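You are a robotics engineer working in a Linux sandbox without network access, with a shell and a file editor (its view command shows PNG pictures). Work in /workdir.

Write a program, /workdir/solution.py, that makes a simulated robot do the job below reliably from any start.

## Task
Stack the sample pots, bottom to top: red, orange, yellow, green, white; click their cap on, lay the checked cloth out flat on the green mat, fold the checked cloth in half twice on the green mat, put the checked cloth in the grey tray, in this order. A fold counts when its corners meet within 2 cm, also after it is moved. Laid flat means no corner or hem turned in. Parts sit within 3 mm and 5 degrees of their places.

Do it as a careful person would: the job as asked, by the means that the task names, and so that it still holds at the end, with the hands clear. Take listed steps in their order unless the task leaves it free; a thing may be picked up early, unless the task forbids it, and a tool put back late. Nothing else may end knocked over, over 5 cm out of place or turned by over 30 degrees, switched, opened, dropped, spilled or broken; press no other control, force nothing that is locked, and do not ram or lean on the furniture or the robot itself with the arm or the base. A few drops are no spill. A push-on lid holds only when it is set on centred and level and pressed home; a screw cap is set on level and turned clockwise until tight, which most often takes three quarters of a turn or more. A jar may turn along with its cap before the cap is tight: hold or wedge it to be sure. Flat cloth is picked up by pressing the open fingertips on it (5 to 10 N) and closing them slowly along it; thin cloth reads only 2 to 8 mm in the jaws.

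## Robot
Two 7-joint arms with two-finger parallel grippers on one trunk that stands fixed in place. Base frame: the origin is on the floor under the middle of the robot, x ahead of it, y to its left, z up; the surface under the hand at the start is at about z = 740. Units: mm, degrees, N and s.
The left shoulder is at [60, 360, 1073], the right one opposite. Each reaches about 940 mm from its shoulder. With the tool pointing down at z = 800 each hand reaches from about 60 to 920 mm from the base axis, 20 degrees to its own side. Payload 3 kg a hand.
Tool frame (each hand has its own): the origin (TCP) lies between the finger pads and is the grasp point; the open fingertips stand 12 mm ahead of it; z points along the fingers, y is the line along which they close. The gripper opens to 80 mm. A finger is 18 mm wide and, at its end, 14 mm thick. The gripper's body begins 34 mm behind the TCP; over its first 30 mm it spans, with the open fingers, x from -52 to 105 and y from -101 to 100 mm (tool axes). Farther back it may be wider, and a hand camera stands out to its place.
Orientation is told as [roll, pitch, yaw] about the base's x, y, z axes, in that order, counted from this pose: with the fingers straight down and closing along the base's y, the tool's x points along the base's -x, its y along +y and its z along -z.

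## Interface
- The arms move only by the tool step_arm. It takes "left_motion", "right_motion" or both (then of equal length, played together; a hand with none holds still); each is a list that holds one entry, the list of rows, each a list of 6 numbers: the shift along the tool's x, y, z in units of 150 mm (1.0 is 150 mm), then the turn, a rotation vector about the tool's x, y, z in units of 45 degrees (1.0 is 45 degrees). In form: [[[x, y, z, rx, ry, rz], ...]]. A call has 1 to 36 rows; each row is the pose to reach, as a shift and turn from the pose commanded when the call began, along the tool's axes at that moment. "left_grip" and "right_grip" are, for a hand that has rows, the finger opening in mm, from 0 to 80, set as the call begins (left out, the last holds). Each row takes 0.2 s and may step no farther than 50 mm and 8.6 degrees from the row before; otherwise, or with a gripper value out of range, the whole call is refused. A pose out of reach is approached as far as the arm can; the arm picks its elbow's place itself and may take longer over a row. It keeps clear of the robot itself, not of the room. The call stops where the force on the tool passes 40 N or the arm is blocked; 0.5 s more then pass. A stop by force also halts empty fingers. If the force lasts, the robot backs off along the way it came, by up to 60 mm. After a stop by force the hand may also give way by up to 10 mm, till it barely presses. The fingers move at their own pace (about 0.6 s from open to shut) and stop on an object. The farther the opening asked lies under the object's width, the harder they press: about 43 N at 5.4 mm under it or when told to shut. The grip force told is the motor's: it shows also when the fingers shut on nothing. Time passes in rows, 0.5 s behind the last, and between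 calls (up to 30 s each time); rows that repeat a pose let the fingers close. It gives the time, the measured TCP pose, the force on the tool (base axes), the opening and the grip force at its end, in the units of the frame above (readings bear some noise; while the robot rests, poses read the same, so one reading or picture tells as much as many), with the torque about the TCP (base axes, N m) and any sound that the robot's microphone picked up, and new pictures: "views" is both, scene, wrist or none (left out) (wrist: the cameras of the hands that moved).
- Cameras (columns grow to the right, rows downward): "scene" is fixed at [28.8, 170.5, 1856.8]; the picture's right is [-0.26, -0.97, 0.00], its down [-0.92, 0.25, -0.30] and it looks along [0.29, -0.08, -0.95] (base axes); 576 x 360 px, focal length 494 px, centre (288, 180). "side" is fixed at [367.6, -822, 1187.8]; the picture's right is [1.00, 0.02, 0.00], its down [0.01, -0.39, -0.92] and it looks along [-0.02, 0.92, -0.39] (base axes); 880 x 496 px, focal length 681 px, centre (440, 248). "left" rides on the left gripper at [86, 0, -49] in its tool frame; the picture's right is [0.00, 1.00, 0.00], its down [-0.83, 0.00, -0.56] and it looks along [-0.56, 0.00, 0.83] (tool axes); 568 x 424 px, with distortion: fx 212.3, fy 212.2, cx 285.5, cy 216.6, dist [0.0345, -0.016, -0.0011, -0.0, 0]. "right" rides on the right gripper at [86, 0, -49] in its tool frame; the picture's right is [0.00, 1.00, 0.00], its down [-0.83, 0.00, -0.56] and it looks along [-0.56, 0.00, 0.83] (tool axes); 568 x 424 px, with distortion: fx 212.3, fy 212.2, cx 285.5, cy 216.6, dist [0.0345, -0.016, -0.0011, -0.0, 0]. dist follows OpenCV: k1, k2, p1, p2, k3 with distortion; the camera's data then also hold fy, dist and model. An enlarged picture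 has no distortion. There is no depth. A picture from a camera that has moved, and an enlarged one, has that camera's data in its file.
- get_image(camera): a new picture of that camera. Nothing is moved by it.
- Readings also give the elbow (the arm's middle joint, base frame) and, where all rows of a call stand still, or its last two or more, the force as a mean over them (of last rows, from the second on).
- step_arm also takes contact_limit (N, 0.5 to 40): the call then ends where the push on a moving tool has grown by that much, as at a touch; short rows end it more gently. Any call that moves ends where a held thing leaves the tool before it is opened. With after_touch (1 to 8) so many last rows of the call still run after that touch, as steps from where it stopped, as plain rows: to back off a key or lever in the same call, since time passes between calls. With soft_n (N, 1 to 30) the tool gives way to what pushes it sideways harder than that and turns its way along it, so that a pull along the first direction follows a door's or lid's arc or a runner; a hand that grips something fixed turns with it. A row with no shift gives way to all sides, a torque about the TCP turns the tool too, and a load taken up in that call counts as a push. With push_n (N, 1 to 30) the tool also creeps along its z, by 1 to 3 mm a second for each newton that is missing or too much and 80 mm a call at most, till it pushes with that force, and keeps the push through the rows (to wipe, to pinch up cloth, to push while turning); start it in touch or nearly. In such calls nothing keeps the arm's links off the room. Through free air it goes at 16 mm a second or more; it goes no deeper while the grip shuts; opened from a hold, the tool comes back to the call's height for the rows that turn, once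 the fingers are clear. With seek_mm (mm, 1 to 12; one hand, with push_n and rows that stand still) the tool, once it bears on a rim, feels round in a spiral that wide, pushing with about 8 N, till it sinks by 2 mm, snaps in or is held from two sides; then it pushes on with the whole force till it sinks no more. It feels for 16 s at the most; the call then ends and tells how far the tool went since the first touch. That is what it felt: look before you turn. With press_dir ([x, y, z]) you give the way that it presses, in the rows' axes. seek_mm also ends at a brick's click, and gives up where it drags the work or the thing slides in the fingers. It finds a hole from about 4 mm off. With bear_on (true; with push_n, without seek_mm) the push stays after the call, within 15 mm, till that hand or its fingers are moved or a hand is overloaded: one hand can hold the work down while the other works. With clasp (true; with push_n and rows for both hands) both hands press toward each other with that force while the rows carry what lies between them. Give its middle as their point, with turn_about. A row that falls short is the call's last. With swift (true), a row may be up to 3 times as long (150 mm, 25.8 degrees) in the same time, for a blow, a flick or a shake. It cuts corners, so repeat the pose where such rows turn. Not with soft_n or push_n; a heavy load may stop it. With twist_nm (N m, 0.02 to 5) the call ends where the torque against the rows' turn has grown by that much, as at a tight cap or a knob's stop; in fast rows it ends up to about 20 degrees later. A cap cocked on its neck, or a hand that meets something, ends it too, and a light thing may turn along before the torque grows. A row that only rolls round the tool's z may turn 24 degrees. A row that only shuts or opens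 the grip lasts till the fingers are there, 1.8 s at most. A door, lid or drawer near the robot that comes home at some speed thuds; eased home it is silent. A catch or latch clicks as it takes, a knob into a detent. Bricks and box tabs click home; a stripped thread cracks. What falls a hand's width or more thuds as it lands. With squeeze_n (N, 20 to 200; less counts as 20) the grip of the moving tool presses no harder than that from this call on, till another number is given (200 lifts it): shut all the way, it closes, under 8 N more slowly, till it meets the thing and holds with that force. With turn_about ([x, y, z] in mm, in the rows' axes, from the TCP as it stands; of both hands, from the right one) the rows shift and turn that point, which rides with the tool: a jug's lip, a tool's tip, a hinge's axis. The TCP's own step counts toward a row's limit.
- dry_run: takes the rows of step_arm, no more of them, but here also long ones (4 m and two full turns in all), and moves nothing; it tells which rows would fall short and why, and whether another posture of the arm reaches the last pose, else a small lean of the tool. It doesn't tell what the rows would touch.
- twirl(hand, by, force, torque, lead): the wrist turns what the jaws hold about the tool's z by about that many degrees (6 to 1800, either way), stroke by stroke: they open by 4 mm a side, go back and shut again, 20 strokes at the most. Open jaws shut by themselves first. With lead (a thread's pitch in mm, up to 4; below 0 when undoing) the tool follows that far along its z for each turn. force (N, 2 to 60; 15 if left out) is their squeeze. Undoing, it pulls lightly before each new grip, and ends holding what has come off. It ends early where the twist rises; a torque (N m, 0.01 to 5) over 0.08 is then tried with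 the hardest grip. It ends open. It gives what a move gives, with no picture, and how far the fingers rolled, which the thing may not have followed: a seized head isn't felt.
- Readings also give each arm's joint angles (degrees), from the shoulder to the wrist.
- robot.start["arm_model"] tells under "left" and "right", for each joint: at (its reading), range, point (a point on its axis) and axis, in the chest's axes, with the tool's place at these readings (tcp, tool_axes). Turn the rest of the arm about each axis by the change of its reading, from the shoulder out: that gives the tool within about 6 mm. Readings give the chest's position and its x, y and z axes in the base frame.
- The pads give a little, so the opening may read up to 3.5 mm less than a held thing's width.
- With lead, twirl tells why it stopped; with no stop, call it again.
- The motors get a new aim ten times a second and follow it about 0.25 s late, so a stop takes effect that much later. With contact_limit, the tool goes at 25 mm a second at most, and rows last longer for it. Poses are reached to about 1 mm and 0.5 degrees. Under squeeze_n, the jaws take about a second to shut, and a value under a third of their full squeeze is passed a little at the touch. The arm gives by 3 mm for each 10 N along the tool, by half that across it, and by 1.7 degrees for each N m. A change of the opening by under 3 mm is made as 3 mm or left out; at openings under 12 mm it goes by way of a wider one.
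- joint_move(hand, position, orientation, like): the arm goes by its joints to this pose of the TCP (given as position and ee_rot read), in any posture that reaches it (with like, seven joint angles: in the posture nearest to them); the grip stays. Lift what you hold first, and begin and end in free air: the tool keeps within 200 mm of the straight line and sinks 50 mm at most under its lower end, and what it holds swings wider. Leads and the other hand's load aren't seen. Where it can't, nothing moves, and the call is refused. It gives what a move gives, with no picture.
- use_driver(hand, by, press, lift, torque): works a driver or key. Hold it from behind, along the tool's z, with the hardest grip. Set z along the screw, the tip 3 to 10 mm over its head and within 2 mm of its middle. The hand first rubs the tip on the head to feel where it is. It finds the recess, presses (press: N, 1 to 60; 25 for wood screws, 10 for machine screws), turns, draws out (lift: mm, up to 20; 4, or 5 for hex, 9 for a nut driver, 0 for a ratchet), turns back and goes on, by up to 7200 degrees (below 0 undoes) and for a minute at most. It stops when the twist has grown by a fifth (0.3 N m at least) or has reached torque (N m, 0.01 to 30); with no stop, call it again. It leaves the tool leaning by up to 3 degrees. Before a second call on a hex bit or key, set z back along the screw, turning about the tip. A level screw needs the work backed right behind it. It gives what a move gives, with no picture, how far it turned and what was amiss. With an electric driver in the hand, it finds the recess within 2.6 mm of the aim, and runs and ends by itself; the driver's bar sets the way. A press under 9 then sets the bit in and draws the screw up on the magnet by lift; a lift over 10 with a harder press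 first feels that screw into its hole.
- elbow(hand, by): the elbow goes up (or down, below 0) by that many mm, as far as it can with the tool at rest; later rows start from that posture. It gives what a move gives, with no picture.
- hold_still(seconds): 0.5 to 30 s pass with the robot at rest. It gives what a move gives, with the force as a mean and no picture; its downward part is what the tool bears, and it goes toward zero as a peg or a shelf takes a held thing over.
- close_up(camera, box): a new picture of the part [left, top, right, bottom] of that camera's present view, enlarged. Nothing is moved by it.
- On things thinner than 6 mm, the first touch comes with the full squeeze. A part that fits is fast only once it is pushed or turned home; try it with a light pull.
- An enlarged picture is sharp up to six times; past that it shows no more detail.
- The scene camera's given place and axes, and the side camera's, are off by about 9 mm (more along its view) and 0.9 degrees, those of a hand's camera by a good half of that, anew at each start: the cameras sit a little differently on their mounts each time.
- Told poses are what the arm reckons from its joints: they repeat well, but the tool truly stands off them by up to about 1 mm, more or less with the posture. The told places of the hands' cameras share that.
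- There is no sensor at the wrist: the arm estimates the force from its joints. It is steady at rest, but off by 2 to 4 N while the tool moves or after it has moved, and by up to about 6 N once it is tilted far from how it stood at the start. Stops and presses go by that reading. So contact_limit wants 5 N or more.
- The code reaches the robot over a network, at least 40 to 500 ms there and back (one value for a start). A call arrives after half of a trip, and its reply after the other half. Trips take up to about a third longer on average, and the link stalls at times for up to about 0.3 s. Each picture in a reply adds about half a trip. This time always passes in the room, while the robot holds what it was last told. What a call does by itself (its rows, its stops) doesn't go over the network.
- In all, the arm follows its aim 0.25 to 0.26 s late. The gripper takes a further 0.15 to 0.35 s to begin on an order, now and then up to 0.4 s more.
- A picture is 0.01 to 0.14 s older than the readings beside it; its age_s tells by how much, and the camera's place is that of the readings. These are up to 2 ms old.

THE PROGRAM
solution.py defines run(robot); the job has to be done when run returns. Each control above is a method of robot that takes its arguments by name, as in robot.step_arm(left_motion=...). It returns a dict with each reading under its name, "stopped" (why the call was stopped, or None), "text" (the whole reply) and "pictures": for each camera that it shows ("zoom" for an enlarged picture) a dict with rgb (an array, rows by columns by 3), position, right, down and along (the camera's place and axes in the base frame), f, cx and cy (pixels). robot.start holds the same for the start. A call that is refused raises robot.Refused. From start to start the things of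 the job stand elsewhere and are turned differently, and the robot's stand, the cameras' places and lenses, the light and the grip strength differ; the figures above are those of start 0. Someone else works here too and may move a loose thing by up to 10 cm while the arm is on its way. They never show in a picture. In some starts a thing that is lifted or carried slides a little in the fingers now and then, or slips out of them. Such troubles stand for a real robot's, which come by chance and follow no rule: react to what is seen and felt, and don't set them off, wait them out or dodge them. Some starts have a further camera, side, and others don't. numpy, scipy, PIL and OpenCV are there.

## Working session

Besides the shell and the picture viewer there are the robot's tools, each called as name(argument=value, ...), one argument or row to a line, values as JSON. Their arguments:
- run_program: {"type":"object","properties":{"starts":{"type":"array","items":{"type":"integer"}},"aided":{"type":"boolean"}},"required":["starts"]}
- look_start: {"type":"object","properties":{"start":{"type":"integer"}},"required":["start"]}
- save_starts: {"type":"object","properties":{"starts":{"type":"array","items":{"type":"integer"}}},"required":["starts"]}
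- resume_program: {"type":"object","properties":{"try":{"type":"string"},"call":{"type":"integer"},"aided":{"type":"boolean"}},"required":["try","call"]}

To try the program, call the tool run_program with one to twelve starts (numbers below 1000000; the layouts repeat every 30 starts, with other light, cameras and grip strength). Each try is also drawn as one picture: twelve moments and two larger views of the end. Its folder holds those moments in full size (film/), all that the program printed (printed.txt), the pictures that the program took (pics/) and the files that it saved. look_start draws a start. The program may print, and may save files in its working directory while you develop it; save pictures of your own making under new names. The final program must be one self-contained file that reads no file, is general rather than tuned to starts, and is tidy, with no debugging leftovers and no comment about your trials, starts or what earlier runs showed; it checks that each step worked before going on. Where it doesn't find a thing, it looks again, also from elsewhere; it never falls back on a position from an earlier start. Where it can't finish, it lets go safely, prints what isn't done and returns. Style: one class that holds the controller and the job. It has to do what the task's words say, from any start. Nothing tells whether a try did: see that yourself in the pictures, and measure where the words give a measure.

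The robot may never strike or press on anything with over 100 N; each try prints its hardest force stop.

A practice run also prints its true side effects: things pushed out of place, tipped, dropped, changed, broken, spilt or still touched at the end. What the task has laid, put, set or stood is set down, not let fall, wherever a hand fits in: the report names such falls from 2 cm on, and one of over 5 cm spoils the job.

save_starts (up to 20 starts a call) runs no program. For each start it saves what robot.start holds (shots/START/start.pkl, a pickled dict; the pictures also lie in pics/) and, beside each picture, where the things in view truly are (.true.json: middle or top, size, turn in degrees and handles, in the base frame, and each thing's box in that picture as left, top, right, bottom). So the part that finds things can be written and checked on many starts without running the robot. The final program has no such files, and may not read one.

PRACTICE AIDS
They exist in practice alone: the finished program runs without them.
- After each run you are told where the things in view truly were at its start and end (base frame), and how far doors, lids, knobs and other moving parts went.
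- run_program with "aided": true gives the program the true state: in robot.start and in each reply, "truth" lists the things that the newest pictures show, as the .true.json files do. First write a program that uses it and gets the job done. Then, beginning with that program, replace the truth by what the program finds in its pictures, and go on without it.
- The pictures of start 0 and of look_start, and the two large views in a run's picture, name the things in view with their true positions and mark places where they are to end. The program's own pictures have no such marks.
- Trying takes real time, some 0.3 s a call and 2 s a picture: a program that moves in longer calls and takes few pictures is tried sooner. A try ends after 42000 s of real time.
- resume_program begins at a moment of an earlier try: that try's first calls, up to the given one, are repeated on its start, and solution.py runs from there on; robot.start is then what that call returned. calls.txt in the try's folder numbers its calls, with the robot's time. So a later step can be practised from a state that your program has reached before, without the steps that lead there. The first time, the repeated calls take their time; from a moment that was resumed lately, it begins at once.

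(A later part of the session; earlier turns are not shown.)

```bash
cd /workdir && ls src dev && wc -l src/*.py && cat src/a_head.py src/b_cam.py
```

```text
dev:
L
base0.py
cl0.py
dbg.py
ev.py
ev.sh
h0.txt
h8.txt
last.sh
ld.py
lg.sh
mk.sh
mont.py
pin.py
r_pots.py
r_spread.py
r_t.py
res.py
rows.py
sub.py
t1.py
t2.py
t3.py
t4.py
t5.py
t6.py
t7.py
t8.py
t9.py
tops.py
tv.py
v0.py
which.py
z.py

src:
a_head.py
b_cam.py
c_pots.py
d_cloth.py
e_core.py
f_pots.py
g_spread.py
h_fold.py
  106 src/a_head.py
  175 src/b_cam.py
   62 src/c_pots.py
  112 src/d_cloth.py
  132 src/e_core.py
  139 src/f_pots.py
  250 src/g_spread.py
   56 src/h_fold.py
 1032 total
"""Stacks and caps the sample pots, then spreads the checked cloth, folds it twice and puts it in the tray.

Everything is found with the hand cameras, whose mounts are first calibrated on the grid of the mat.
Lengths are in mm, angles in degrees, and places in the base frame.
"""
from itertools import permutations

import cv2
import numpy as np
from scipy import ndimage, optimize
from scipy.spatial import cKDTree
from scipy.spatial.transform import Rotation

HANDS = ("left", "right")
SIDE = {"left": 1, "right": -1}
X, Y, Z = np.eye(3)
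SHOULDER = {hand: 60 * X + 360 * SIDE[hand] * Y for hand in HANDS}
WRIST = 207.0           # how far the wrist is behind the TCP
SWIFT = 148.0           # the length of a row in a fling
FINGER_LINE = 0.24      # the fingers hide what lies lower than this in a hand picture (tangent of the angle)

TABLE = 740.0
MAT = np.array([440.0, 570.0])
MAT_GRID = 50.0
TRAY = np.array([229.0, 259.0])
TRAY_RIM, TRAY_FLOOR = 30.0, 4.0

# The parts of the stack from the bottom up, with their looks as looks_of tells them.
PARTS = {"red": (1.0, 0.0, 0), "orange": (0.45, -0.5, 0), "yellow": (0.1, -0.75, 0), "green": (-0.15, -0.75, 0),
         "white": (0.08, -0.1, 0), "cap": (0.0, 0.0, 1)}
POT_RADIUS, POT_HEIGHT, CAP_HEIGHT, NESTING = 26.0, 40.0, 17.0, 6.0

LONG, SHORT, CHECK_PERIOD = 412.0, 352.0, 40.0
HEM_INSET = 30.0        # how far from its corners a hem is held
PAT = 4.5               # the height at which the fingertips flatten cloth without bearing on the mat
CORNER_PITCH = {"left": 25, "right": 15}
# The way of a hand that casts hanging cloth out behind it: along the mat and above it, in lengths of the cloth.
CAST = ((0.59, 0.93), (0.41, 0.92), (0.22, 0.92), (0.04, 0.92), (0.22, 0.83), (1.0, 0.02))


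class Setback(Exception):
    """A step did not work, but may be tried again."""


class GiveUp(Exception):
    """The job cannot be finished."""


# Geometry

def at(point, height):
    return np.array([point[0], point[1], height], float)


def unit(vector):
    return vector / np.linalg.norm(vector)


def apart(first, second):
    """The distance between points, seen from above."""
    return np.linalg.norm((first - second)[..., :2], axis=-1)


def heading(angle):
    return np.cos(np.radians(angle)) * X + np.sin(np.radians(angle)) * Y


def bearing(vector):
    return np.degrees(np.arctan2(vector[1], vector[0]))


def nearest_turn(angle, wanted, period):
    return wanted + (angle - wanted + period / 2) % period - period / 2


def turn(rotation_vector):
    return Rotation.from_rotvec(rotation_vector, degrees=True).as_matrix()


def turn_between(first, second):
    return Rotation.from_matrix(first.T @ second).as_rotvec(degrees=True)


def tool(yaw=0.0, pitch=0.0, roll=0.0):
    """The tool's axes; a positive pitch leans the hand so that its camera rises."""
    return Rotation.from_euler("xyz", [roll, pitch, yaw], degrees=True).as_matrix() @ np.diag([-1.0, 1.0, -1.0])


def pointed(axes, towards, angle):
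    """These axes, leaned so that the fingers point a little towards a level direction."""
    return turn(np.cross(-Z, towards) * angle) @ axes


def jaws_along(hand, point, direction):
    """The yaw within a hand's range at which its jaws close best along a level direction, and by how much it is off."""
    straight = bearing(point - SHOULDER[hand])
    yaw = nearest_turn(bearing(direction) + 90, straight + 69 * SIDE[hand], 180)
    skew = np.clip(yaw, straight - 122, straight + 122) - yaw
    return yaw + skew, skew


def tcp_over(point, axes):
    """Where the TCP is when the lowest edges of the fingertips are at this point."""
    return point - 12 * axes[:, 2] + 9 * axes[:, 0] * np.clip(10 * axes[2, 0], -1, 1)


# Pictures

def axes_of(picture):
    return np.array([picture["right"], picture["down"], picture["along"]], float).T


def lens_of(picture):
    matrix = np.array([[picture["f"], 0, picture["cx"] - 0.5],
                       [0, picture.get("fy", picture["f"]), picture["cy"] - 0.5],
                       [0, 0, 1.0]])
    return matrix, np.asarray(picture.get("dist", np.zeros(5)), float)


def remounted(picture, mount):
    """The picture with its camera shifted and turned by the six numbers of a mount's error."""
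    axes = axes_of(picture)
    right, down, along = (axes @ turn(mount[3:])).T
    return dict(picture, position=picture["position"] + axes @ mount[:3], right=right, down=down, along=along)


def project(picture, points):
    """The pixels of these points, and which of them are in free view."""
    local = (np.asarray(points, float) - picture["position"]) @ axes_of(picture)
    depth = np.maximum(local[..., 2], 1.0)
    x, y = local[..., 0] / depth, local[..., 1] / depth
    matrix, (k1, k2, p1, p2, k3) = lens_of(picture)
    r2 = np.minimum(x * x + y * y, 3.0)
    radial = 1 + r2 * (k1 + r2 * (k2 + r2 * k3))
    u = matrix[0, 0] * (x * radial + 2 * p1 * x * y + p2 * (r2 + 2 * x * x)) + matrix[0, 2]
    v = matrix[1, 1] * (y * radial + 2 * p2 * x * y + p1 * (r2 + 2 * y * y)) + matrix[1, 2]
    rows, cols = picture["rgb"].shape[:2]
    seen = (local[..., 2] > 1) & (u >= 0) & (u <= cols - 1) & (v >= 0) & (v <= rows - 1) & (y < FINGER_LINE)
    return np.stack([u, v], -1), seen


def colours_at(picture, points):
    """The colours that the picture shows at a two-dimensional array of points, and which are in free view."""
    pixels, seen = project(picture, points)
    return cv2.remap(picture["rgb"], pixels.astype(np.float32), None, cv2.INTER_LINEAR,
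                     borderMode=cv2.BORDER_REPLICATE), seen


def local_rays(picture, pixels):
    flat = cv2.undistortPoints(np.asarray(pixels, float).reshape(-1, 1, 2), *lens_of(picture))[:, 0]
    return np.c_[flat, np.ones(len(flat))]


def on_plane(picture, rays, height):
    ways = rays @ axes_of(picture).T
    return (picture["position"] + ways * ((height - picture["position"][2]) / np.minimum(ways[:, 2:], -1e-3)))[:, :2]


def level_grid(middle, reach, cell=1.0):
    """Points on a level plane round a middle; rows run along x and columns along y."""
    x, y = np.meshgrid(*(np.arange(-r, r + cell / 2, cell) for r in reach), indexing="ij")
    return middle + x[..., None] * X + y[..., None] * Y


def tints(rgb, blur=1.0):
    """How red and how blue each pixel is against its green, whatever its brightness."""
    light = np.log(cv2.GaussianBlur(rgb.astype(np.float32), (0, 0), blur) + 6)
    return light[..., 0] - light[..., 1], light[..., 2] - light[..., 1]


def disc(radius):
    return cv2.getStructuringElement(cv2.MORPH_ELLIPSE, (2 * radius + 1,) * 2)


def peak(values):
    return np.unravel_index(np.argmax(values), values.shape)


def correlate(values, pattern):
    return cv2.filter2D(values.astype(np.float32), -1, pattern.astype(np.float32), borderType=cv2.BORDER_CONSTANT)


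def edge_field(rgb, blur, faint):
    """Edge strength from 0 to 1 at each pixel, as a complex number whose angle is twice that of the edge's normal."""
    light = cv2.GaussianBlur(np.log(rgb.astype(np.float32) + 12), (0, 0), blur)
    light -= 0.5 * light.mean(2, keepdims=True)
    slope = np.gradient(light, axis=1) + 1j * np.gradient(light, axis=0)
    return (slope ** 2).sum(2) / ((np.abs(slope) ** 2).sum(2) + faint ** 2)


def match_edges(field, outline):
    """For each place, the share of an outline, given like an edge field, that is found there."""
    return (correlate(field.real, outline.real) + correlate(field.imag, outline.imag)) / np.abs(outline).sum()


# Mat and tray

def mat_coloured(rgb):
    red, blue = tints(rgb, 2.0)
    return (red < -0.12) & (blue < -0.06)


def outside(points, middle, angle, size):
    """How far points lie outside a level rectangle, seen from above; negative within it."""
    return (np.abs((points - middle) @ turn(angle * Z))[..., :2] - size / 2).max(-1)


def find_mat(picture):
    """The middle of the green rectangle that has no green round about, or None."""
    grid = level_grid(at(picture["position"], TABLE), MAT, 3)
    rgb, seen = colours_at(picture, grid)
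    distance = outside(level_grid(0 * Z, (360, 360), 3), 0 * Z, 0, MAT)
    pattern = -distance * np.exp(-(distance / 16) ** 2)
    match = correlate(np.where(mat_coloured(rgb), 1, -1) * seen, pattern) / np.abs(pattern).sum()
    return grid[peak(match)] if match.max() > 0.5 else None


def find_tray(picture, middle):
    """The middle, turn and size of the rectangle of edges that is the tray's rim, or None."""
    grid = level_grid(middle + TRAY_RIM * Z, (270, 290), 2)
    rgb, seen = colours_at(picture, grid)
    field = edge_field(rgb, 0.7, 0.03) * seen
    best, clearest = None, 0.52
    for angle in range(-30, 31):
        distance = outside(level_grid(0 * Z, (180, 180), 2), 0 * Z, angle, TRAY)
        normal = np.gradient(distance, axis=1) + 1j * np.gradient(distance, axis=0)
        match = match_edges(field, np.exp(2j * np.angle(normal) - (distance / 2) ** 2))
        if match.max() > clearest:
            best, clearest = (grid[peak(match)], angle, TRAY), match.max()
    return best


def grid_lines(picture, mat):
    """Rays to points on the thin pale lines of the mat, and the base axis that each line runs across."""
    grey = np.log(picture["rgb"].astype(np.float32).sum(2) + 20)
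    d = {order: ndimage.gaussian_filter(grey, 1.3, order=order) for order in ((0, 1), (1, 0), (0, 2), (2, 0), (1, 1))}
    angle = 0.5 * np.arctan2(-2 * d[1, 1], d[2, 0] - d[0, 2])
    nx, ny = np.cos(angle), np.sin(angle)
    curve = d[0, 2] * nx * nx + 2 * d[1, 1] * nx * ny + d[2, 0] * ny * ny
    shift = -(d[0, 1] * nx + d[1, 0] * ny) / np.minimum(curve, -1e-6)
    inside = cv2.erode(mat_coloured(picture["rgb"]).astype(np.uint8), disc(4)) > 0
    v, u = np.nonzero(inside & (curve < -0.022) & (np.abs(shift) < 0.55))
    if not len(v):
        return np.zeros((0, 3)), np.zeros(0, int)
    normals = np.c_[nx[v, u], ny[v, u]]
    pixels = np.c_[u, v] + normals * shift[v, u][:, None]
    rays = local_rays(picture, pixels)
    places = on_plane(picture, rays, TABLE)
    ways = np.abs(on_plane(picture, local_rays(picture, pixels + normals[:, ::-1] * [1, -1]), TABLE) - places)
    steep = np.linalg.norm(places - picture["position"][:2], axis=1) < 1.3 * (picture["position"][2] - TABLE)
    on_mat = (np.abs(places - mat[:2]) < MAT / 2 - 15).all(1)
    good = np.nonzero(on_mat & steep & (ways.min(1) < 0.2 * ways.max(1)))[0]
    good = good[::max(1, len(good) // 500)]
    return rays[good], ways[good].argmin(1)


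def fit_mounts(views, mat):
    """The mount errors that bring the grid lines of all (hand, picture) views together, and the worst misfit."""
    lines = [(HANDS.index(hand), picture, *grid_lines(picture, mat)) for hand, picture in views]
    if min(len(rays) for _, _, rays, _ in lines) < 60:
        return None, np.inf

    def misfits(values):
        pitch = MAT_GRID + values[15]
        for index, picture, rays, across in lines:
            places = on_plane(remounted(picture, values[6 * index:6 * index + 6]), rays, TABLE + values[16])
            places = (places - mat[:2]) @ turn(values[14] * Z)[:2, :2] - values[12:14]
            yield (places[np.arange(len(across)), across] + pitch / 2) % pitch - pitch / 2

    def residuals(values):
        return np.concatenate([*misfits(values), values[:12] * np.tile([0.1, 0.1, 0.1, 1, 1, 1], 2)])

    values = np.zeros(17)
    phases = np.exp(2j * np.pi * residuals(values)[:-12] / MAT_GRID)
    across = np.concatenate([line[3] for line in lines])
    values[12:14] = [np.angle(phases[across == axis].sum()) * MAT_GRID / (2 * np.pi) for axis in (0, 1)]
    for scale in (5, 0.7):
        values = optimize.least_squares(residuals, values, loss="cauchy", f_scale=scale).x
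    return dict(zip(HANDS, values[:12].reshape(2, 6))), max(np.median(np.abs(m)) for m in misfits(values))
```

```bash
cd /workdir && cat src/d_cloth.py src/e_core.py
```

```text
# The cloth, as the points of the table that it covers, one to the square mm

def cloth_coloured(rgb):
    red, blue = tints(rgb)
    return (red > -0.06) & (blue > -0.6)


def find_cloth(picture, mat):
    """The largest patch of cloth colour that has red checks all over, or None."""
    grid = level_grid(mat + 2 * Z, (330, 400))
    rgb, seen = colours_at(picture, grid)
    coloured = cloth_coloured(rgb) & seen
    checked = cv2.dilate((coloured & (tints(rgb)[0] > 0.6)).astype(np.uint8), disc(30))
    patches = ndimage.label(cv2.morphologyEx(checked * coloured, cv2.MORPH_OPEN, disc(2)))[0]
    sizes = np.bincount(patches.ravel(), minlength=2)[1:]
    return grid[ndimage.binary_fill_holes(patches == 1 + sizes.argmax())] if sizes.max() > 8000 else None


def tip_of(cloth, direction):
    """The tip of the cloth that points farthest in this direction, and the way from it into the cloth."""
    tip = cloth[np.argmax(cloth @ direction)]
    return tip, unit(cloth[np.linalg.norm(cloth - tip, axis=1) < 40].mean(0) - tip)


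def clean_corners(picture, cloth):
    """The cloth's tips as (point, inward, score); a corner that lies open, with checks square to its hems, scores 1."""
    steps = np.arange(3, 59, 2.0)
    along, across = np.meshgrid(steps, steps)
    waves = [wave(2 * np.pi * way.ravel() / CHECK_PERIOD) for way in (along, across) for wave in (np.sin, np.cos)]
    checks = np.linalg.qr(np.transpose(waves - np.mean(waves, axis=1, keepdims=True)))[0]
    found = []
    for direction in range(0, 360, 15):
        tip, inward = tip_of(cloth, heading(direction))
        quarters = np.sum(np.linalg.norm(cloth - tip, axis=1) < 50) / (np.pi / 4 * 50 ** 2)
        for angle in bearing(inward) + np.arange(-8, 9, 4):
            square = tip + along[..., None] * heading(angle - 45) + across[..., None] * heading(angle + 45)
            red = tints(colours_at(picture, square)[0])[0].ravel()
            fit = np.sum((red @ checks) ** 2) / (red.var() * len(red) + 1e-6)
            found.append((tip, heading(angle), fit - 0.5 * abs(quarters - 1.08)))
    found.sort(key=lambda corner: -corner[2])
    return [corner for index, corner in enumerate(found)
            if all(np.linalg.norm(corner[0] - other[0]) > 30 for other in found[:index])]


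def hem_line(cloth, outward):
    """The straight line along the cloth's outermost stretches on this side, as a normal and its product with them."""
    along = np.cross(Z, outward)
    slots = np.round(cloth @ along / 10).astype(int)
    labels = np.unique(slots)
    labels = labels[len(labels) // 10:len(labels) - len(labels) // 10]
    places, reaches = 10.0 * labels, ndimage.maximum(cloth @ outward, slots - slots.min(), labels - slots.min())
    weights = np.ones(len(places))
    for _ in range(6):
        slope, offset = np.polyfit(places, reaches, 1, w=weights)
        weights = 1 / (1 + np.maximum(slope * places + offset - reaches, 0))
    return (outward - slope * along)[:2], offset


def corners_of(cloth):
    """Where the sides of cloth that lies about square to the table meet, by the signs of x and y from its middle."""
    angle = nearest_turn(cv2.minAreaRect(cloth[:, :2].astype(np.float32))[2], 0, 90)
    ends = {x: hem_line(cloth, x * heading(angle)) for x in (1, -1)}
    sides = {y: hem_line(cloth, y * heading(angle + 90)) for y in (1, -1)}
    return {(x, y): at(np.linalg.lstsq(*zip(ends[x], sides[y]), rcond=None)[0], TABLE) for x in ends for y in sides}


def sides_of(cloth):
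    """The lengths of the far and the near side, and those of the left and the right side."""
    corners = corners_of(cloth)
    return np.array([[apart(corners[x, 1], corners[x, -1]) for x in (1, -1)],
                     [apart(corners[1, y], corners[-1, y]) for y in (1, -1)]])


def measures(cloth, length, width, under, over):
    """Whether the cloth fills a rectangle that lies across the table and has these sides, within two margins."""
    excess = sides_of(cloth) - [[length], [width]]
    return -under < excess.min() and excess.max() < over and len(cloth) > (length - under / 3) * (width - under / 3)


def dents_of(cloth):
    """Where a corner or hem falls short of the cloth's straight outline, as (depth, point, outward), deepest first."""
    corners = corners_of(cloth)
    rim = [(corner, unit(x * X + y * Y)) for (x, y), corner in corners.items()]
    for sign in (1, -1):
        rim += [(point, sign * X) for point in np.linspace(corners[sign, -1], corners[sign, 1], 28)[2:-2]]
        rim += [(point, sign * Y) for point in np.linspace(corners[-1, sign], corners[1, sign], 24)[2:-2]]
    depths = cKDTree(cloth[:, :2]).query([point[:2] for point, _ in rim])[0]
    dents = []
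    for index in np.argsort(-depths):
        if all(apart(rim[index][0], point) > 45 for _, point, _ in dents):
            dents.append((depths[index], *rim[index]))
    return dents


def hem_between(left, right):
    """The (point, inward) edges at which both hands take the far hem between these corners."""
    along = unit(left - right)
    return {"left": (left - HEM_INSET * along, np.cross(Z, along)), "right": (right + HEM_INSET * along, np.cross(Z, along))}


def far_long_hem(corners):
    """The (point, inward) edges for both hands at a long hem that lies open on the cloth's far side, or None."""
    for left, right in permutations([corner for corner in corners if corner[2] > 0.45], 2):
        hem = left[0] - right[0]
        square = bearing(hem) + 90
        skews = nearest_turn(np.array([bearing(left[1]) - 45, bearing(right[1]) + 45]) - square, 0, 360)
        if SHORT + 20 < np.linalg.norm(hem) < LONG + 15 and abs(square - 180) < 25 and np.abs(skews).max() < 32:
            return {hand: (corner[0] + HEM_INSET * heading(square + skew + 90 * SIDE[hand]), heading(square + skew))
                    for hand, corner, skew in zip(HANDS, (left, right), np.clip(skews, -15, 15))}
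    return None


class Job:
    """The controller of both arms and the job that it does."""

    def __init__(self, robot):
        self.robot = robot
        self.state = robot.start
        self.aim = {hand: self.pose(hand) for hand in HANDS}
        self.mount = {hand: np.zeros(6) for hand in HANDS}
        self.mat = self.tray = None
        self.stack = []
        self.corners = []
        self.misses = []
        self.flings = self.lays = self.smoothings = self.folds = 0

    # Moving

    def pose(self, hand):
        roll, pitch, yaw = self.state[hand + "_ee_rot"]
        return np.array(self.state[hand + "_position"], float), tool(yaw, pitch, roll)

    def place(self, hand):
        return self.pose(hand)[0]

    def opening(self, hand):
        return self.state[hand + "_opening"]

    def rows_through(self, ways, step):
        """Evenly spaced poses that take each hand through its waypoints, all hands in step."""
        rows = {hand: [self.aim[hand]] for hand in ways}
        for goals in zip(*ways.values()):
            legs = {hand: (*rows[hand][-1], point - rows[hand][-1][0], turn_between(rows[hand][-1][1], axes))
                    for hand, (point, axes) in zip(ways, goals)}
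            count = max(max(np.linalg.norm(shift) / step, np.linalg.norm(spin) / (24 if step == SWIFT else 8))
                        for _, _, shift, spin in legs.values())
            shares = np.linspace(0, 1, max(1, int(np.ceil(count))) + 1)[1:]
            for hand, (point, axes, shift, spin) in legs.items():
                rows[hand] += [(point + share * shift, axes @ turn(share * spin)) for share in shares]
        return {hand: poses[1:] for hand, poses in rows.items()}

    def move(self, ways, step=40.0, grip=None, rest=0, pressing=False, **options):
        """Takes hands to a (point, axes) pose or through a list of them; returns why it stopped early, or None."""
        ways = {hand: way if isinstance(way, list) else [way] for hand, way in ways.items()}
        rows = self.rows_through({hand: way + way[-1:] * rest for hand, way in ways.items()}, step)
        if grip is not None:
            options.update({hand + "_grip": float(grip) for hand in ways})
        for first in range(0, len(next(iter(rows.values()))), 36):
            for hand in ways:
                origin, frame = self.aim[hand]
                part = rows[hand][first:first + 36]
                options[hand + "_motion"] = [[[*map(float, (point - origin) @ frame / 150),
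                                               *map(float, turn_between(frame, axes) / 45)] for point, axes in part]]
                self.aim[hand] = part[-1]
            self.state = self.robot.step_arm(swift=step == SWIFT, **options)
            for hand in ways:
                (point, axes), (aimed_point, aimed_axes) = self.pose(hand), self.aim[hand]
                astray = np.linalg.norm(point - aimed_point) > 2 or np.linalg.norm(turn_between(axes, aimed_axes)) > 1
                if self.state["stopped"] or (astray and not pressing):
                    self.aim[hand] = point, axes
            if self.state["stopped"]:
                break
        return self.state["stopped"]

    def travel(self, ways, **options):
        """A move that nothing should stop."""
        stopped = self.move(ways, **options)
        if stopped:
            raise Setback(stopped)

    def shifted(self, hand, shift):
        return self.aim[hand][0] + shift, self.aim[hand][1]

    def raised(self, hand, height):
        return self.shifted(hand, Z * max(0.0, height - self.aim[hand][0][2]))

    def set_grip(self, hands, opening, **options):
        return self.move({hand: self.aim[hand] for hand in hands}, grip=opening, **options)

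    def untwist(self, hand):
        """Brings the elbow back up if the arm has swung it aside to reach a place near its shoulder."""
        if abs(self.state[hand + "_joint angles"][2]) > 45:
            like = [bearing(self.place(hand) - SHOULDER[hand]), 0, 0, 120, 0, 60, 0]
            try:
                self.state = self.robot.joint_move(hand=hand, position=self.state[hand + "_position"],
                                                   orientation=self.state[hand + "_ee_rot"], like=[*map(float, like)])
            except self.robot.Refused:
                return
            self.aim[hand] = self.pose(hand)

    # Looking

    def picture(self, hand, box=None):
        reply = self.robot.close_up(camera=hand, box=box) if box else self.robot.get_image(camera=hand)
        return remounted(next(iter(reply["pictures"].values())), self.mount[hand])

    def get_bearings(self):
        """Finds the mat and calibrates both hand cameras on its grid."""
        aside = at((500, -330), 1080), tool()
        for y in (300, 450, 150):
            self.travel({"left": (at((580, y), 1130), tool(0, 24)), "right": aside}, grip=80)
            overview = self.picture("left")
            self.mat = find_mat(overview)
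            if self.mat is not None:
                break
        else:
            raise GiveUp("the green mat was not found")
        stations = {"left": [(120, 0, 260, tool(0, 30)), (80, 60, 160, tool(70)), (80, 0, 160, tool()),
                             (80, -30, 160, tool(-90))],
                    "right": [(-20, -220, 240, tool(40, 25)), (-50, -200, 160, tool(120)),
                              (-20, -200, 160, tool(-30))]}
        for shift in (0 * X, 30 * X + 20 * Z):
            views = []
            for hand, poses in stations.items():
                for *offset, axes in poses:
                    self.travel({hand: (self.mat + offset + shift, axes)})
                    views.append((hand, self.picture(hand)))
                self.park(hand)
            mounts, misfit = fit_mounts(views, self.mat)
            if misfit < 0.8:
                self.mount = mounts
                refined = find_mat(remounted(overview, mounts["left"]))
                self.mat = self.mat if refined is None else refined
                return
        raise GiveUp("the hand cameras could not be calibrated")

    def berth(self, hand):
        return self.mat + ([0, 250, 310] if hand == "left" else [-20, -480, 310]), tool()

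    def park(self, *hands):
        for hand in hands:
            self.travel({hand: [self.raised(hand, 880), self.berth(hand)]})
            self.untwist(hand)
```

```bash
cd /workdir && cat src/g_spread.py
```

```text
    # Handling the cloth

    def see_cloth(self, hand):
        """The cloth as this hand's camera shows it from where it is."""
        picture = self.picture(hand)
        cloth = find_cloth(picture, self.mat)
        if cloth is not None:
            pixels = project(picture, cloth[::20])[0]
            box = np.clip([pixels.min(0) - 12, pixels.max(0) + 12], 0, picture["rgb"].shape[1::-1])
            picture = self.picture(hand, [int(edge) for edge in box.ravel()])
            cloth = find_cloth(picture, self.mat)
        if cloth is None:
            raise Setback("the cloth is not in view")
        log('cloth', round(len(cloth) / LONG / SHORT, 3), sides_of(cloth).ravel().astype(int), [int(d[0]) for d in dents_of(cloth)[:3]], self.robot.cloth())
        self.corners = clean_corners(picture, cloth)
        return cloth

    def overview(self):
        self.travel({"left": [self.raised("left", 880), (self.mat + [62, 0, 390], tool(0, 24))]})
        self.untwist("left")
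        return self.see_cloth("left")

    def edge_seen(self, hand, edge, inward):
        """Where the cloth's edge crosses the line that runs inward through a point close to it."""
        line = at(edge, TABLE + 3) + np.arange(30, -40, -0.5)[:, None] * inward
        rgb = colours_at(self.picture(hand), line[:, None] + np.arange(-6, 7)[:, None] * np.cross(inward, Z))[0]
        bare = cloth_coloured(rgb).mean(1) < 0.5
        if bare[0] or not bare.any():
            raise Setback("the cloth's edge is not where it was")
        log('edge', hand, (line[bare.argmax()] - edge) @ inward)
        return at(line[bare.argmax()], TABLE)

    def holds_cloth(self, hand):
        return 0.6 < self.opening(hand) < 25 and self.state[hand + "_gripper_force"] > 2

    def hover(self, poses, **options):
        """Brings hands over these poses, clear of the cloth."""
        self.travel({hand: [self.raised(hand, 850), (at(point, 850), axes)] for hand, (point, axes) in poses.items()},
                    **options)
        for hand, (point, axes) in poses.items():
            if apart(self.place(hand), point) > 6 or np.linalg.norm(turn_between(self.pose(hand)[1], axes)) > 6:
                raise Setback(f"the {hand} hand does not reach the cloth")

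    def press(self, poses, depth):
        """Lowers the fingertips on to what lies under these poses, and then that much deeper."""
        self.travel({hand: (point + 14 * Z, axes) for hand, (point, axes) in poses.items()}, step=25)
        pressed = {}
        for hand, (point, axes) in poses.items():
            self.move({hand: (point - 7 * Z, axes)}, step=1.5, contact_limit=5, pressing=True)
            pressed[hand] = at(point, self.place(hand)[2] - depth * max(1, apart(point, SHOULDER[hand]) / 570)), axes
        self.move(pressed, step=1.5, pressing=True)
        return pressed

    def pinch(self, edges, bite, roll=1.5, pitch=15, gap=8):
        """Pinches up the cloth at (point, inward) edges, with one finger on the mat and the other a bite inside."""
        for _ in range(3):
            poses = {}
            for hand, (edge, inward) in edges.items():
                yaw, skew = jaws_along(hand, edge, inward)
                inward = turn(skew * Z) @ inward
                axes = pointed(tool(yaw, pitch), inward, roll)
                poses[hand] = tcp_over(at(edge, TABLE) + inward * (bite - gap) / 2, axes), axes
            self.hover(poses, grip=bite + gap, squeeze_n=200)
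            for hand, (edge, inward) in edges.items():
                poses[hand] = poses[hand][0] + self.edge_seen(hand, edge, inward) - at(edge, TABLE), poses[hand][1]
            pressed = self.press(poses, 3)
            for opening in (*np.arange(bite + gap - 5, 11, -5), 0):
                self.move(pressed, grip=opening, pressing=True)
            for _ in range(3):
                if any(self.state[hand + "_gripper_force"] < 14 for hand in edges):
                    self.move(pressed, grip=0, squeeze_n=30, pressing=True)
            edges = {hand: edge for hand, edge in edges.items() if not self.holds_cloth(hand)}
            if not edges:
                return
            bite += 4
        raise Setback("the cloth could not be pinched up")

    def carry(self, ways, **options):
        """A move of hands that hold the cloth."""
        self.travel(ways, grip=0, **options)
        if not all(self.holds_cloth(hand) for hand in ways):
            raise Setback("the cloth slipped out of a hand")

    def let_go(self, *hands):
        self.set_grip(hands, 40)
        self.move({hand: self.raised(hand, 880) for hand in hands})

    def put_down(self):
        """Trails whatever a hand still holds down on to the mat, and lets go."""
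        holding = [hand for hand in HANDS if self.holds_cloth(hand) and self.place(hand)[2] > TABLE + 25]
        if holding:
            for hand in HANDS:
                if hand not in holding:
                    self.let_go(hand)
                    self.move({hand: self.berth(hand)})
            spots = {hand: self.mat + (140 * SIDE[hand] if len(holding) > 1 else -90) * Y for hand in holding}
            for _ in range(3):
                if not self.move({hand: [self.raised(hand, 950), (at(spot + 80 * X, max(950, self.place(hand)[2])), tool()),
                                         (spot - 120 * X + 45 * Z, tool())] for hand, spot in spots.items()}, step=30):
                    break
        self.let_go(*HANDS)

    def smooth(self, point, outward, height):
        """Strokes a corner or hem outward with the shut fingertips, and pats down the crease that a pinch has left."""
        axes = tool(jaws_along("left", point, outward)[0])
        start, end = (tcp_over(point - reach * outward, axes) for reach in (60, 16))
        self.hover({"left": (start, axes)}, grip=0)
        self.travel({"left": (start + 16 * Z, axes)}, step=25)
        self.travel({"left": [(spot, axes) for spot in (start + height * Z, end + height * Z, end + PAT * Z)]}, step=6, rest=2)
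        self.travel({"left": self.raised("left", 850)})

    def drag(self, cloth, goal, angle=0):
        """Draws the cloth over the mat under the fingertips until its middle is at the goal and its turn is this."""
        corners = corners_of(cloth)
        middle = np.mean(list(corners.values()), axis=0)
        spin = turn((angle + 90 - bearing(sum(y * corner for (_, y), corner in corners.items()))) * Z)
        way = unit(goal - middle)
        axes = spin.T @ tool(0, 8)
        poses = {"left": (tcp_over(middle + 0.2 * sides_of(cloth).min() * way, axes), axes)}
        self.hover(poses, grip=70)
        point = self.press(poses, 0.7)["left"][0]
        self.travel({"left": (goal + spin @ (point - middle), spin @ axes)}, step=10, pressing=True)

    # Spreading the cloth

    @property
    def lane(self):
        """The y of the line along the mat that suits the reach of both arms."""
        return np.clip(270, self.mat[1] - 62, self.mat[1] + 40)

    @property
    def far_hem(self):
        """The farthest x on the mat at which the right hand still takes the cloth's hem with ease."""
        return np.interp(self.lane, [280, 335], [685, 655])

    def best_corner(self, hand, holder=None):
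        """The best of the corners last seen, if possible the one at a long hem's length from the hand that holds on."""
        def rated(corner):
            point, inward, score = corner
            yaw, skew = jaws_along(hand, point, inward)
            wrist = point - WRIST * tool(yaw, CORNER_PITCH[hand])[:, 2]
            excesses = [0, 310 - apart(point, SHOULDER[hand]), apart(wrist, SHOULDER[hand]) - 770, abs(skew) / 3,
                        outside(point, self.mat + 30 * X, 0, MAT + [100, -20])]
            if holder == "left":
                arm = self.place("left") - SHOULDER["left"]
                excesses.append(170 + (wrist - SHOULDER["left"]) @ unit(np.cross(Z, arm)))
            return point, inward, score - max(excesses) / 60 - 0.3 * sum(apart(point, miss) < 40 for miss in self.misses)

        def worth(corner):
            point, _, score = corner
            if holder:
                return score - abs(apart(point, self.place(holder)) - LONG + 15) / 400
            return score + point @ heading(110) / 1000

        return max(map(rated, self.corners), key=worth)

    def pinch_corner(self, hand, corner):
        self.misses.append(corner[0])
        self.pinch({hand: corner[:2]}, 30, pitch=CORNER_PITCH[hand])
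        self.misses = []

    def take_two_corners(self):
        """Casts the cloth over the mat from one corner until another lies open for the right hand."""
        self.pinch_corner("left", self.best_corner("left"))
        tip, way, length = self.mat + [-105, -235, 0], heading(53), np.hypot(LONG, SHORT)
        for yaw, enough in ((20, 0.62), (80, 0.55), (-30, 0.45), (50, 0.0)):
            start, *swing = [(tip + length * (along * way + height * Z) + 50 * Z, tool(yaw)) for along, height in CAST]
            self.park("right")
            self.carry({"left": [self.raised("left", 900), (at(start[0], 1295), start[1]), start]}, rest=4)
            self.carry({"left": swing}, step=SWIFT, rest=1)
            self.travel({"right": (self.mat + [20, -230, 290], tool(0, 15))})
            cloth = self.see_cloth("right")
            if cloth is None:
                length = SHORT
                continue
            corner = self.best_corner("right", "left")
            if corner[2] > enough:
                return self.pinch_corner("right", corner)
            length = np.clip(apart(cloth, self.place("left")).max() + 40, SHORT, np.hypot(LONG, SHORT))
        raise Setback("no second corner came to lie open")

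    def abreast(self, span, right_axes, stations):
        """Ways for both hands, this far apart across the mat, through (x, height, lean of the fingers) stations."""
        return {hand: [(np.array([x, self.lane + SIDE[hand] * span / 2, TABLE + height]), pointed(axes, X, lean))
                       for x, height, lean in stations] for hand, axes in zip(HANDS, (tool(90, 15), right_axes))}

    def stretch(self, widest, right_axes):
        """Lifts the cloth that both hands hold and draws it taut; returns how far apart they then are."""
        span = np.clip(apart(*map(self.place, HANDS)), 290, min(widest, 460)) - 20
        self.carry(self.abreast(span, right_axes, [(540, 210, 0), (420, 440, 0)]), step=35)
        self.move(self.abreast(widest, right_axes, [(420, 440, 0)]), step=3, contact_limit=6)
        log('span', apart(*map(self.place, HANDS)))
        return apart(*map(self.place, HANDS))

    def fling(self, span, right_axes, hang, hem, way):
        """Flings the cloth along x in this way (1 or -1), and brings the hands down just short of the x of the hem."""
        top = hang + 45
        start, *swing = [(hem + way * along, height, way * lean) for along, height, lean in
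                         ((100, top, 0), (190, top, 7), (280, top, 14), (370, top, 20), (270, top - 50, 15), (60, 42, 0))]
        self.carry(self.abreast(span, right_axes, [start]), rest=3)
        self.carry(self.abreast(span, right_axes, swing), step=SWIFT, rest=1)

    def fling_by_corners(self):
        """Gives the left hand a new corner, and flings the cloth open from it and the one in the right hand."""
        if self.holds_cloth("right") and self.flings < 4:
            self.pinch_corner("left", self.best_corner("left", "right"))
        else:
            self.let_go("right")
            self.park("right")
            self.take_two_corners()
            self.flings = 0
        axes = pointed(tool(), Y, 15)
        span = self.stretch(np.hypot(LONG, SHORT) - 60, axes)
        hang = np.interp(span, [SHORT - 10, SHORT + 10, LONG + 10, LONG + 50], [LONG, SHORT, SHORT, 290])
        self.fling(span - 25, axes, hang, 280, 1)
        self.let_go("left")
        self.flings += 1

    def lay_by_hem(self, hem, way=-1):
        """Takes the far hem, flings the cloth out and lays the hem down; flung away from the robot, it turns over."""
        self.let_go("right")
        self.pinch(hem, 30)
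        axes = tool(-80, 15)
        span = self.stretch(LONG - 2 * HEM_INSET + 4, axes) - 4
        x = self.far_hem if way < 0 else 290
        self.fling(span, axes, SHORT, x, way)
        self.carry(self.abreast(span, axes, [(x + 25 * way, 35, -5 * way), (x + 42 * way, 23, -10 * way)]), step=10)
        self.set_grip(HANDS, 30)
        self.move({hand: self.shifted(hand, -40 * way * X) for hand in HANDS}, step=8)
        self.park("right")
        self.smoothings = 0

    def spread(self, cloth):
        """Does the next thing that this cloth needs to come to lie flat."""
        if measures(cloth, LONG, SHORT, 24, 24) and not self.holds_cloth("right"):
            corners = corners_of(cloth)
            dents = [dent for dent in dents_of(cloth)[:4] if dent[0] > 5]
            if self.smoothings < 2 and dents and dents[0][0] < 25:
                self.smoothings += 1
                for _, point, outward in dents:
                    self.smooth(point, outward, 10 - 2.5 * self.smoothings)
            else:
                self.lay_by_hem(hem_between(corners[1, 1], corners[1, -1]), 1 if self.smoothings else -1)
        elif far_long_hem(self.corners) and self.lays < 3:
            self.lays += 1
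            self.lay_by_hem(far_long_hem(self.corners))
        else:
            self.lays = 0
            self.fling_by_corners()
```

```bash
cd /workdir && cat src/h_fold.py dev/dbg.py dev/r_t.py dev/h8.txt dev/mk.sh dev/L
```

```text
    # Folding and putting away

    def turn_over(self, goals, inward, short, height):
        """Carries the held hem in an arch until it is this short of the goals on the opposite edge, and unrolls it."""
        def before(goal, hand):
            return tcp_over(goal + height * Z - short * inward, axes[hand]), axes[hand]

        axes = {hand: self.aim[hand][1] for hand in goals}
        ways = {}
        for hand, goal in goals.items():
            start, end = self.place(hand), before(goal, hand)[0]
            crown = (start + end) / 2 + 0.43 * apart(start, end) * Z
            ways[hand] = [(point, axes[hand]) for point in (start + 20 * inward + 40 * Z, crown, end - 50 * inward + 50 * Z)]
        self.carry(ways, step=22)
        self.carry({hand: before(self.edge_seen(hand, goal, -inward), hand) for hand, goal in goals.items()}, step=12)
        peek(self, 'down')
        self.set_grip(goals, 15)
        self.move({hand: [self.shifted(hand, along * inward + rise * Z)
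                          for along, rise in ((10, 0), (16, 4), (short + 6, 4), (short + 6, PAT - height))]
                   for hand in goals}, step=5, rest=2)
        self.move({hand: self.raised(hand, 880) for hand in goals})
        peek(self, 'off')
        self.park("right")
        self.folds += 1
        self.smoothings = 0

    def fold_lengthwise(self, cloth):
        corners = corners_of(cloth)
        goals = hem_between(corners[-1, 1], corners[-1, -1])
        self.pinch(hem_between(corners[1, 1], corners[1, -1]), 30)
        self.turn_over({hand: goal for hand, (goal, _) in goals.items()}, goals["left"][1], 27, 5)

    def fold_across(self, cloth):
        corners = corners_of(cloth)
        edge, goal = (corners[-1, y] + 85 * unit(corners[1, y] - corners[-1, y]) for y in (-1, 1))
        self.pinch({"left": (edge, unit(goal - edge))}, 34, roll=2.5, pitch=0)
        self.turn_over({"left": goal}, unit(goal - edge), 31, 10)

    def put_in_tray(self, cloth):
        """Takes the cloth by its last fold, so that the layers stay together, and trails it over the rim."""
        middle, angle, _ = self.tray
        corners = corners_of(cloth)
        edge, opposite = ((corners[1, y] + corners[-1, y]) / 2 for y in (-1, 1))
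        self.park("left")
        self.pinch({"right": (edge, unit(opposite - edge))}, self.bite, roll=self.roll, pitch=0, gap=self.gap)
        back = heading(angle + 90)
        end = at(middle - (LONG / 4 + 8 - self.bite) * back, TABLE + TRAY_FLOOR + 20)
        self.carry({"right": [self.shifted("right", 15 * Y + 50 * Z), self.shifted("right", 80 * Z)]}, step=15)
        peek(self, 'up')
        self.carry({"right": [(end + 125 * back + 75 * Z, tool(angle)), (end + 40 * back + 50 * Z, tool(angle))]}, step=20)
        peek(self, 'over')
        self.carry({"right": (end, tool(angle))}, step=10)
        peek(self, 'in')
        self.set_grip(["right"], 60)
        self.move({"right": self.raised("right", 880)}, step=15)


# ---- development only
import builtins, pickle, time, re, traceback, sys
np.set_printoptions(precision=1,suppress=True,linewidth=200)
def log(*a):
    with open('log.txt','a') as f: builtins.print(*a,file=f)
class Spy:
    def __init__(s,r):
        s.r=r; s.start=r.start; s.Refused=r.Refused; s.truth={}; s.n=0; s.t=0; s.note(r.start)
    def note(s,o):
        for t in o.get('truth') or []: s.truth[t['name']+('_top' if 'top' in t else '')]=t
    def cloth(s):
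        t=s.truth.get('checked cloth')
        if not t: return ''
        c=np.array(t['own_corners']); d=sorted(int(np.linalg.norm(c[i]-c[k])) for i in range(4) for k in range(i))
        return f"{c.astype(int).tolist()} {t['lies_open']} top{t['top_z']:.0f} d{d}"
    def __getattr__(s,name):
        def f(**k):
            o=getattr(s.r,name)(**k); s.n+=1; s.note(o)
            fr=sys._getframe(1); names=[]
            while fr and len(names)<2:
                if fr.f_code.co_name not in('move','travel','set_grip','<dictcomp>','<listcomp>','w'): names.append(fr.f_code.co_name)
                fr=fr.f_back
            if 'left_position' in o and name!='dry_run':
                s.t=o['time_s']
                hs=[h for h in HANDS if h+'_motion' in k or k.get('hand')==h]
                ex=[l for l in o['text'].split('\n') if not l.startswith(('left_','right_','time_s','chest','left joints','right joints'))]
                ex=re.sub(r'the force on the tool changed by as much.*|; the commanded pose is now the measured one|\(the readings are from after the stop\)|approached as far as the arm can|stops so far[^N]*N','',' '.join(ex))
                log(f"#{s.n} {o['time_s']} {'<'.join(names)}",*[f"{h[0]}{np.array(o[h+'_position'])} {np.array(o[h+'_ee_rot'])} F{o[h+'_force'][2]} o{o[h+"_opening"]} g{o[h+"_gripper_force"]:.0f} j3={o[h+'_joint angles'][2]:.0f}" for h in hs],ex)
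            return o
        return f
def keep(job,name,obj):
    pickle.dump((obj,dict(job.robot.truth),job.mat,{h:job.pose(h) for h in HANDS}),open(f'{job.robot.n:03d}_{name}.pkl','wb'))
_picture=Job.picture
def picture(self,hand,box=None):
    p=_picture(self,hand,box); self.first=getattr(self,"first",None) or p; keep(self,sys._getframe(1).f_code.co_name,p); return p
Job.picture=picture
def shot(j,name,p,half,cam='side'):
    pic=j.robot.start['pictures'].get(cam) if 'pictures' in j.robot.start else None
    if pic is None:
        try: pic=list(j.robot.get_image(camera=cam)['pictures'].values())[0]; j.robot.start.setdefault('pictures',{})[cam]=pic
        except Exception: return
    (u,v),_=project(pic,p); r=half*pic['f']/((p-pic['position'])@np.array(pic['along'])); hh,ww=pic['rgb'].shape[:2]
    o=j.robot.close_up(camera=cam,box=[int(max(0,u-r)),int(max(0,v-r)),int(min(ww,u+r)),int(min(hh,v+r))])
    cv2.imwrite(f'{j.robot.n:03d}_{name}.png',list(o['pictures'].values())[0]['rgb'][...,::-1]); log('shot',name,j.robot.cloth())
_see=Job.see_cloth
def see_cloth(self,hand):
    self.first=None
    try: return _see(self,hand)
    finally:
        p=self.first; g=level_grid(self.mat+2*Z,(260,310),1.5); im=colours_at(p,g)[0].copy()
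        for c in self.robot.truth.get('checked cloth',{}).get('own_corners',[]):
            cv2.circle(im,(int((c[1]-g[0,0,1])/1.5),int((c[0]-g[0,0,0])/1.5)),3,(0,255,255),-1)
        cv2.imwrite(f'{self.robot.n:03d}_top.png',im[...,::-1])
Job.see_cloth=see_cloth
def jaws(j,name,h,box=(225,190,345,290)):
    o=j.robot.close_up(camera=h,box=list(box)); cv2.imwrite(f'{j.robot.n:03d}_{name}.png',o['pictures']['zoom']['rgb'][...,::-1])
def peek(j,name):
    if j.robot.truth:
        h=min(HANDS,key=lambda h:j.place(h)[2]); o=j.robot.get_image(camera=h); cv2.imwrite(f'{j.robot.n:03d}_{name}.png',o['pictures'][h]['rgb'][...,::-1]); log('peek',name,j.place(h).astype(int),j.robot.cloth())
    j.tray=(np.array([573,-95,770.]),0,TRAY); j.put_in_tray(j.see_cloth('left')); peek(j,'off'); j.park('right'); shot(j,'end',j.tray[0],130)
def run(robot):
    j=Job(Spy(robot)); j.mat=np.array([496.5, 344.1, 740.0]); j.mount={h:np.array(v) for h,v in {'left': [1.23, -0.634, -4.002, 0.284, -0.437, 0.787], 'right': [-5.286, -3.458, 6.583, 0.187, -0.865, -0.463]}.items()}
# usage: sh dev/mk.sh <<EOF  (run function on stdin)
cd /workdir; cat src/[a-y]_*.py dev/dbg.py - > solution.py; python3 -m py_compile solution.py && rm -rf __pycache__
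#!/bin/sh
ls -d /workdir/runs/$(ls /workdir/runs | tail -1 | cut -c1-3)_* | sed 's|/workdir/||'
```

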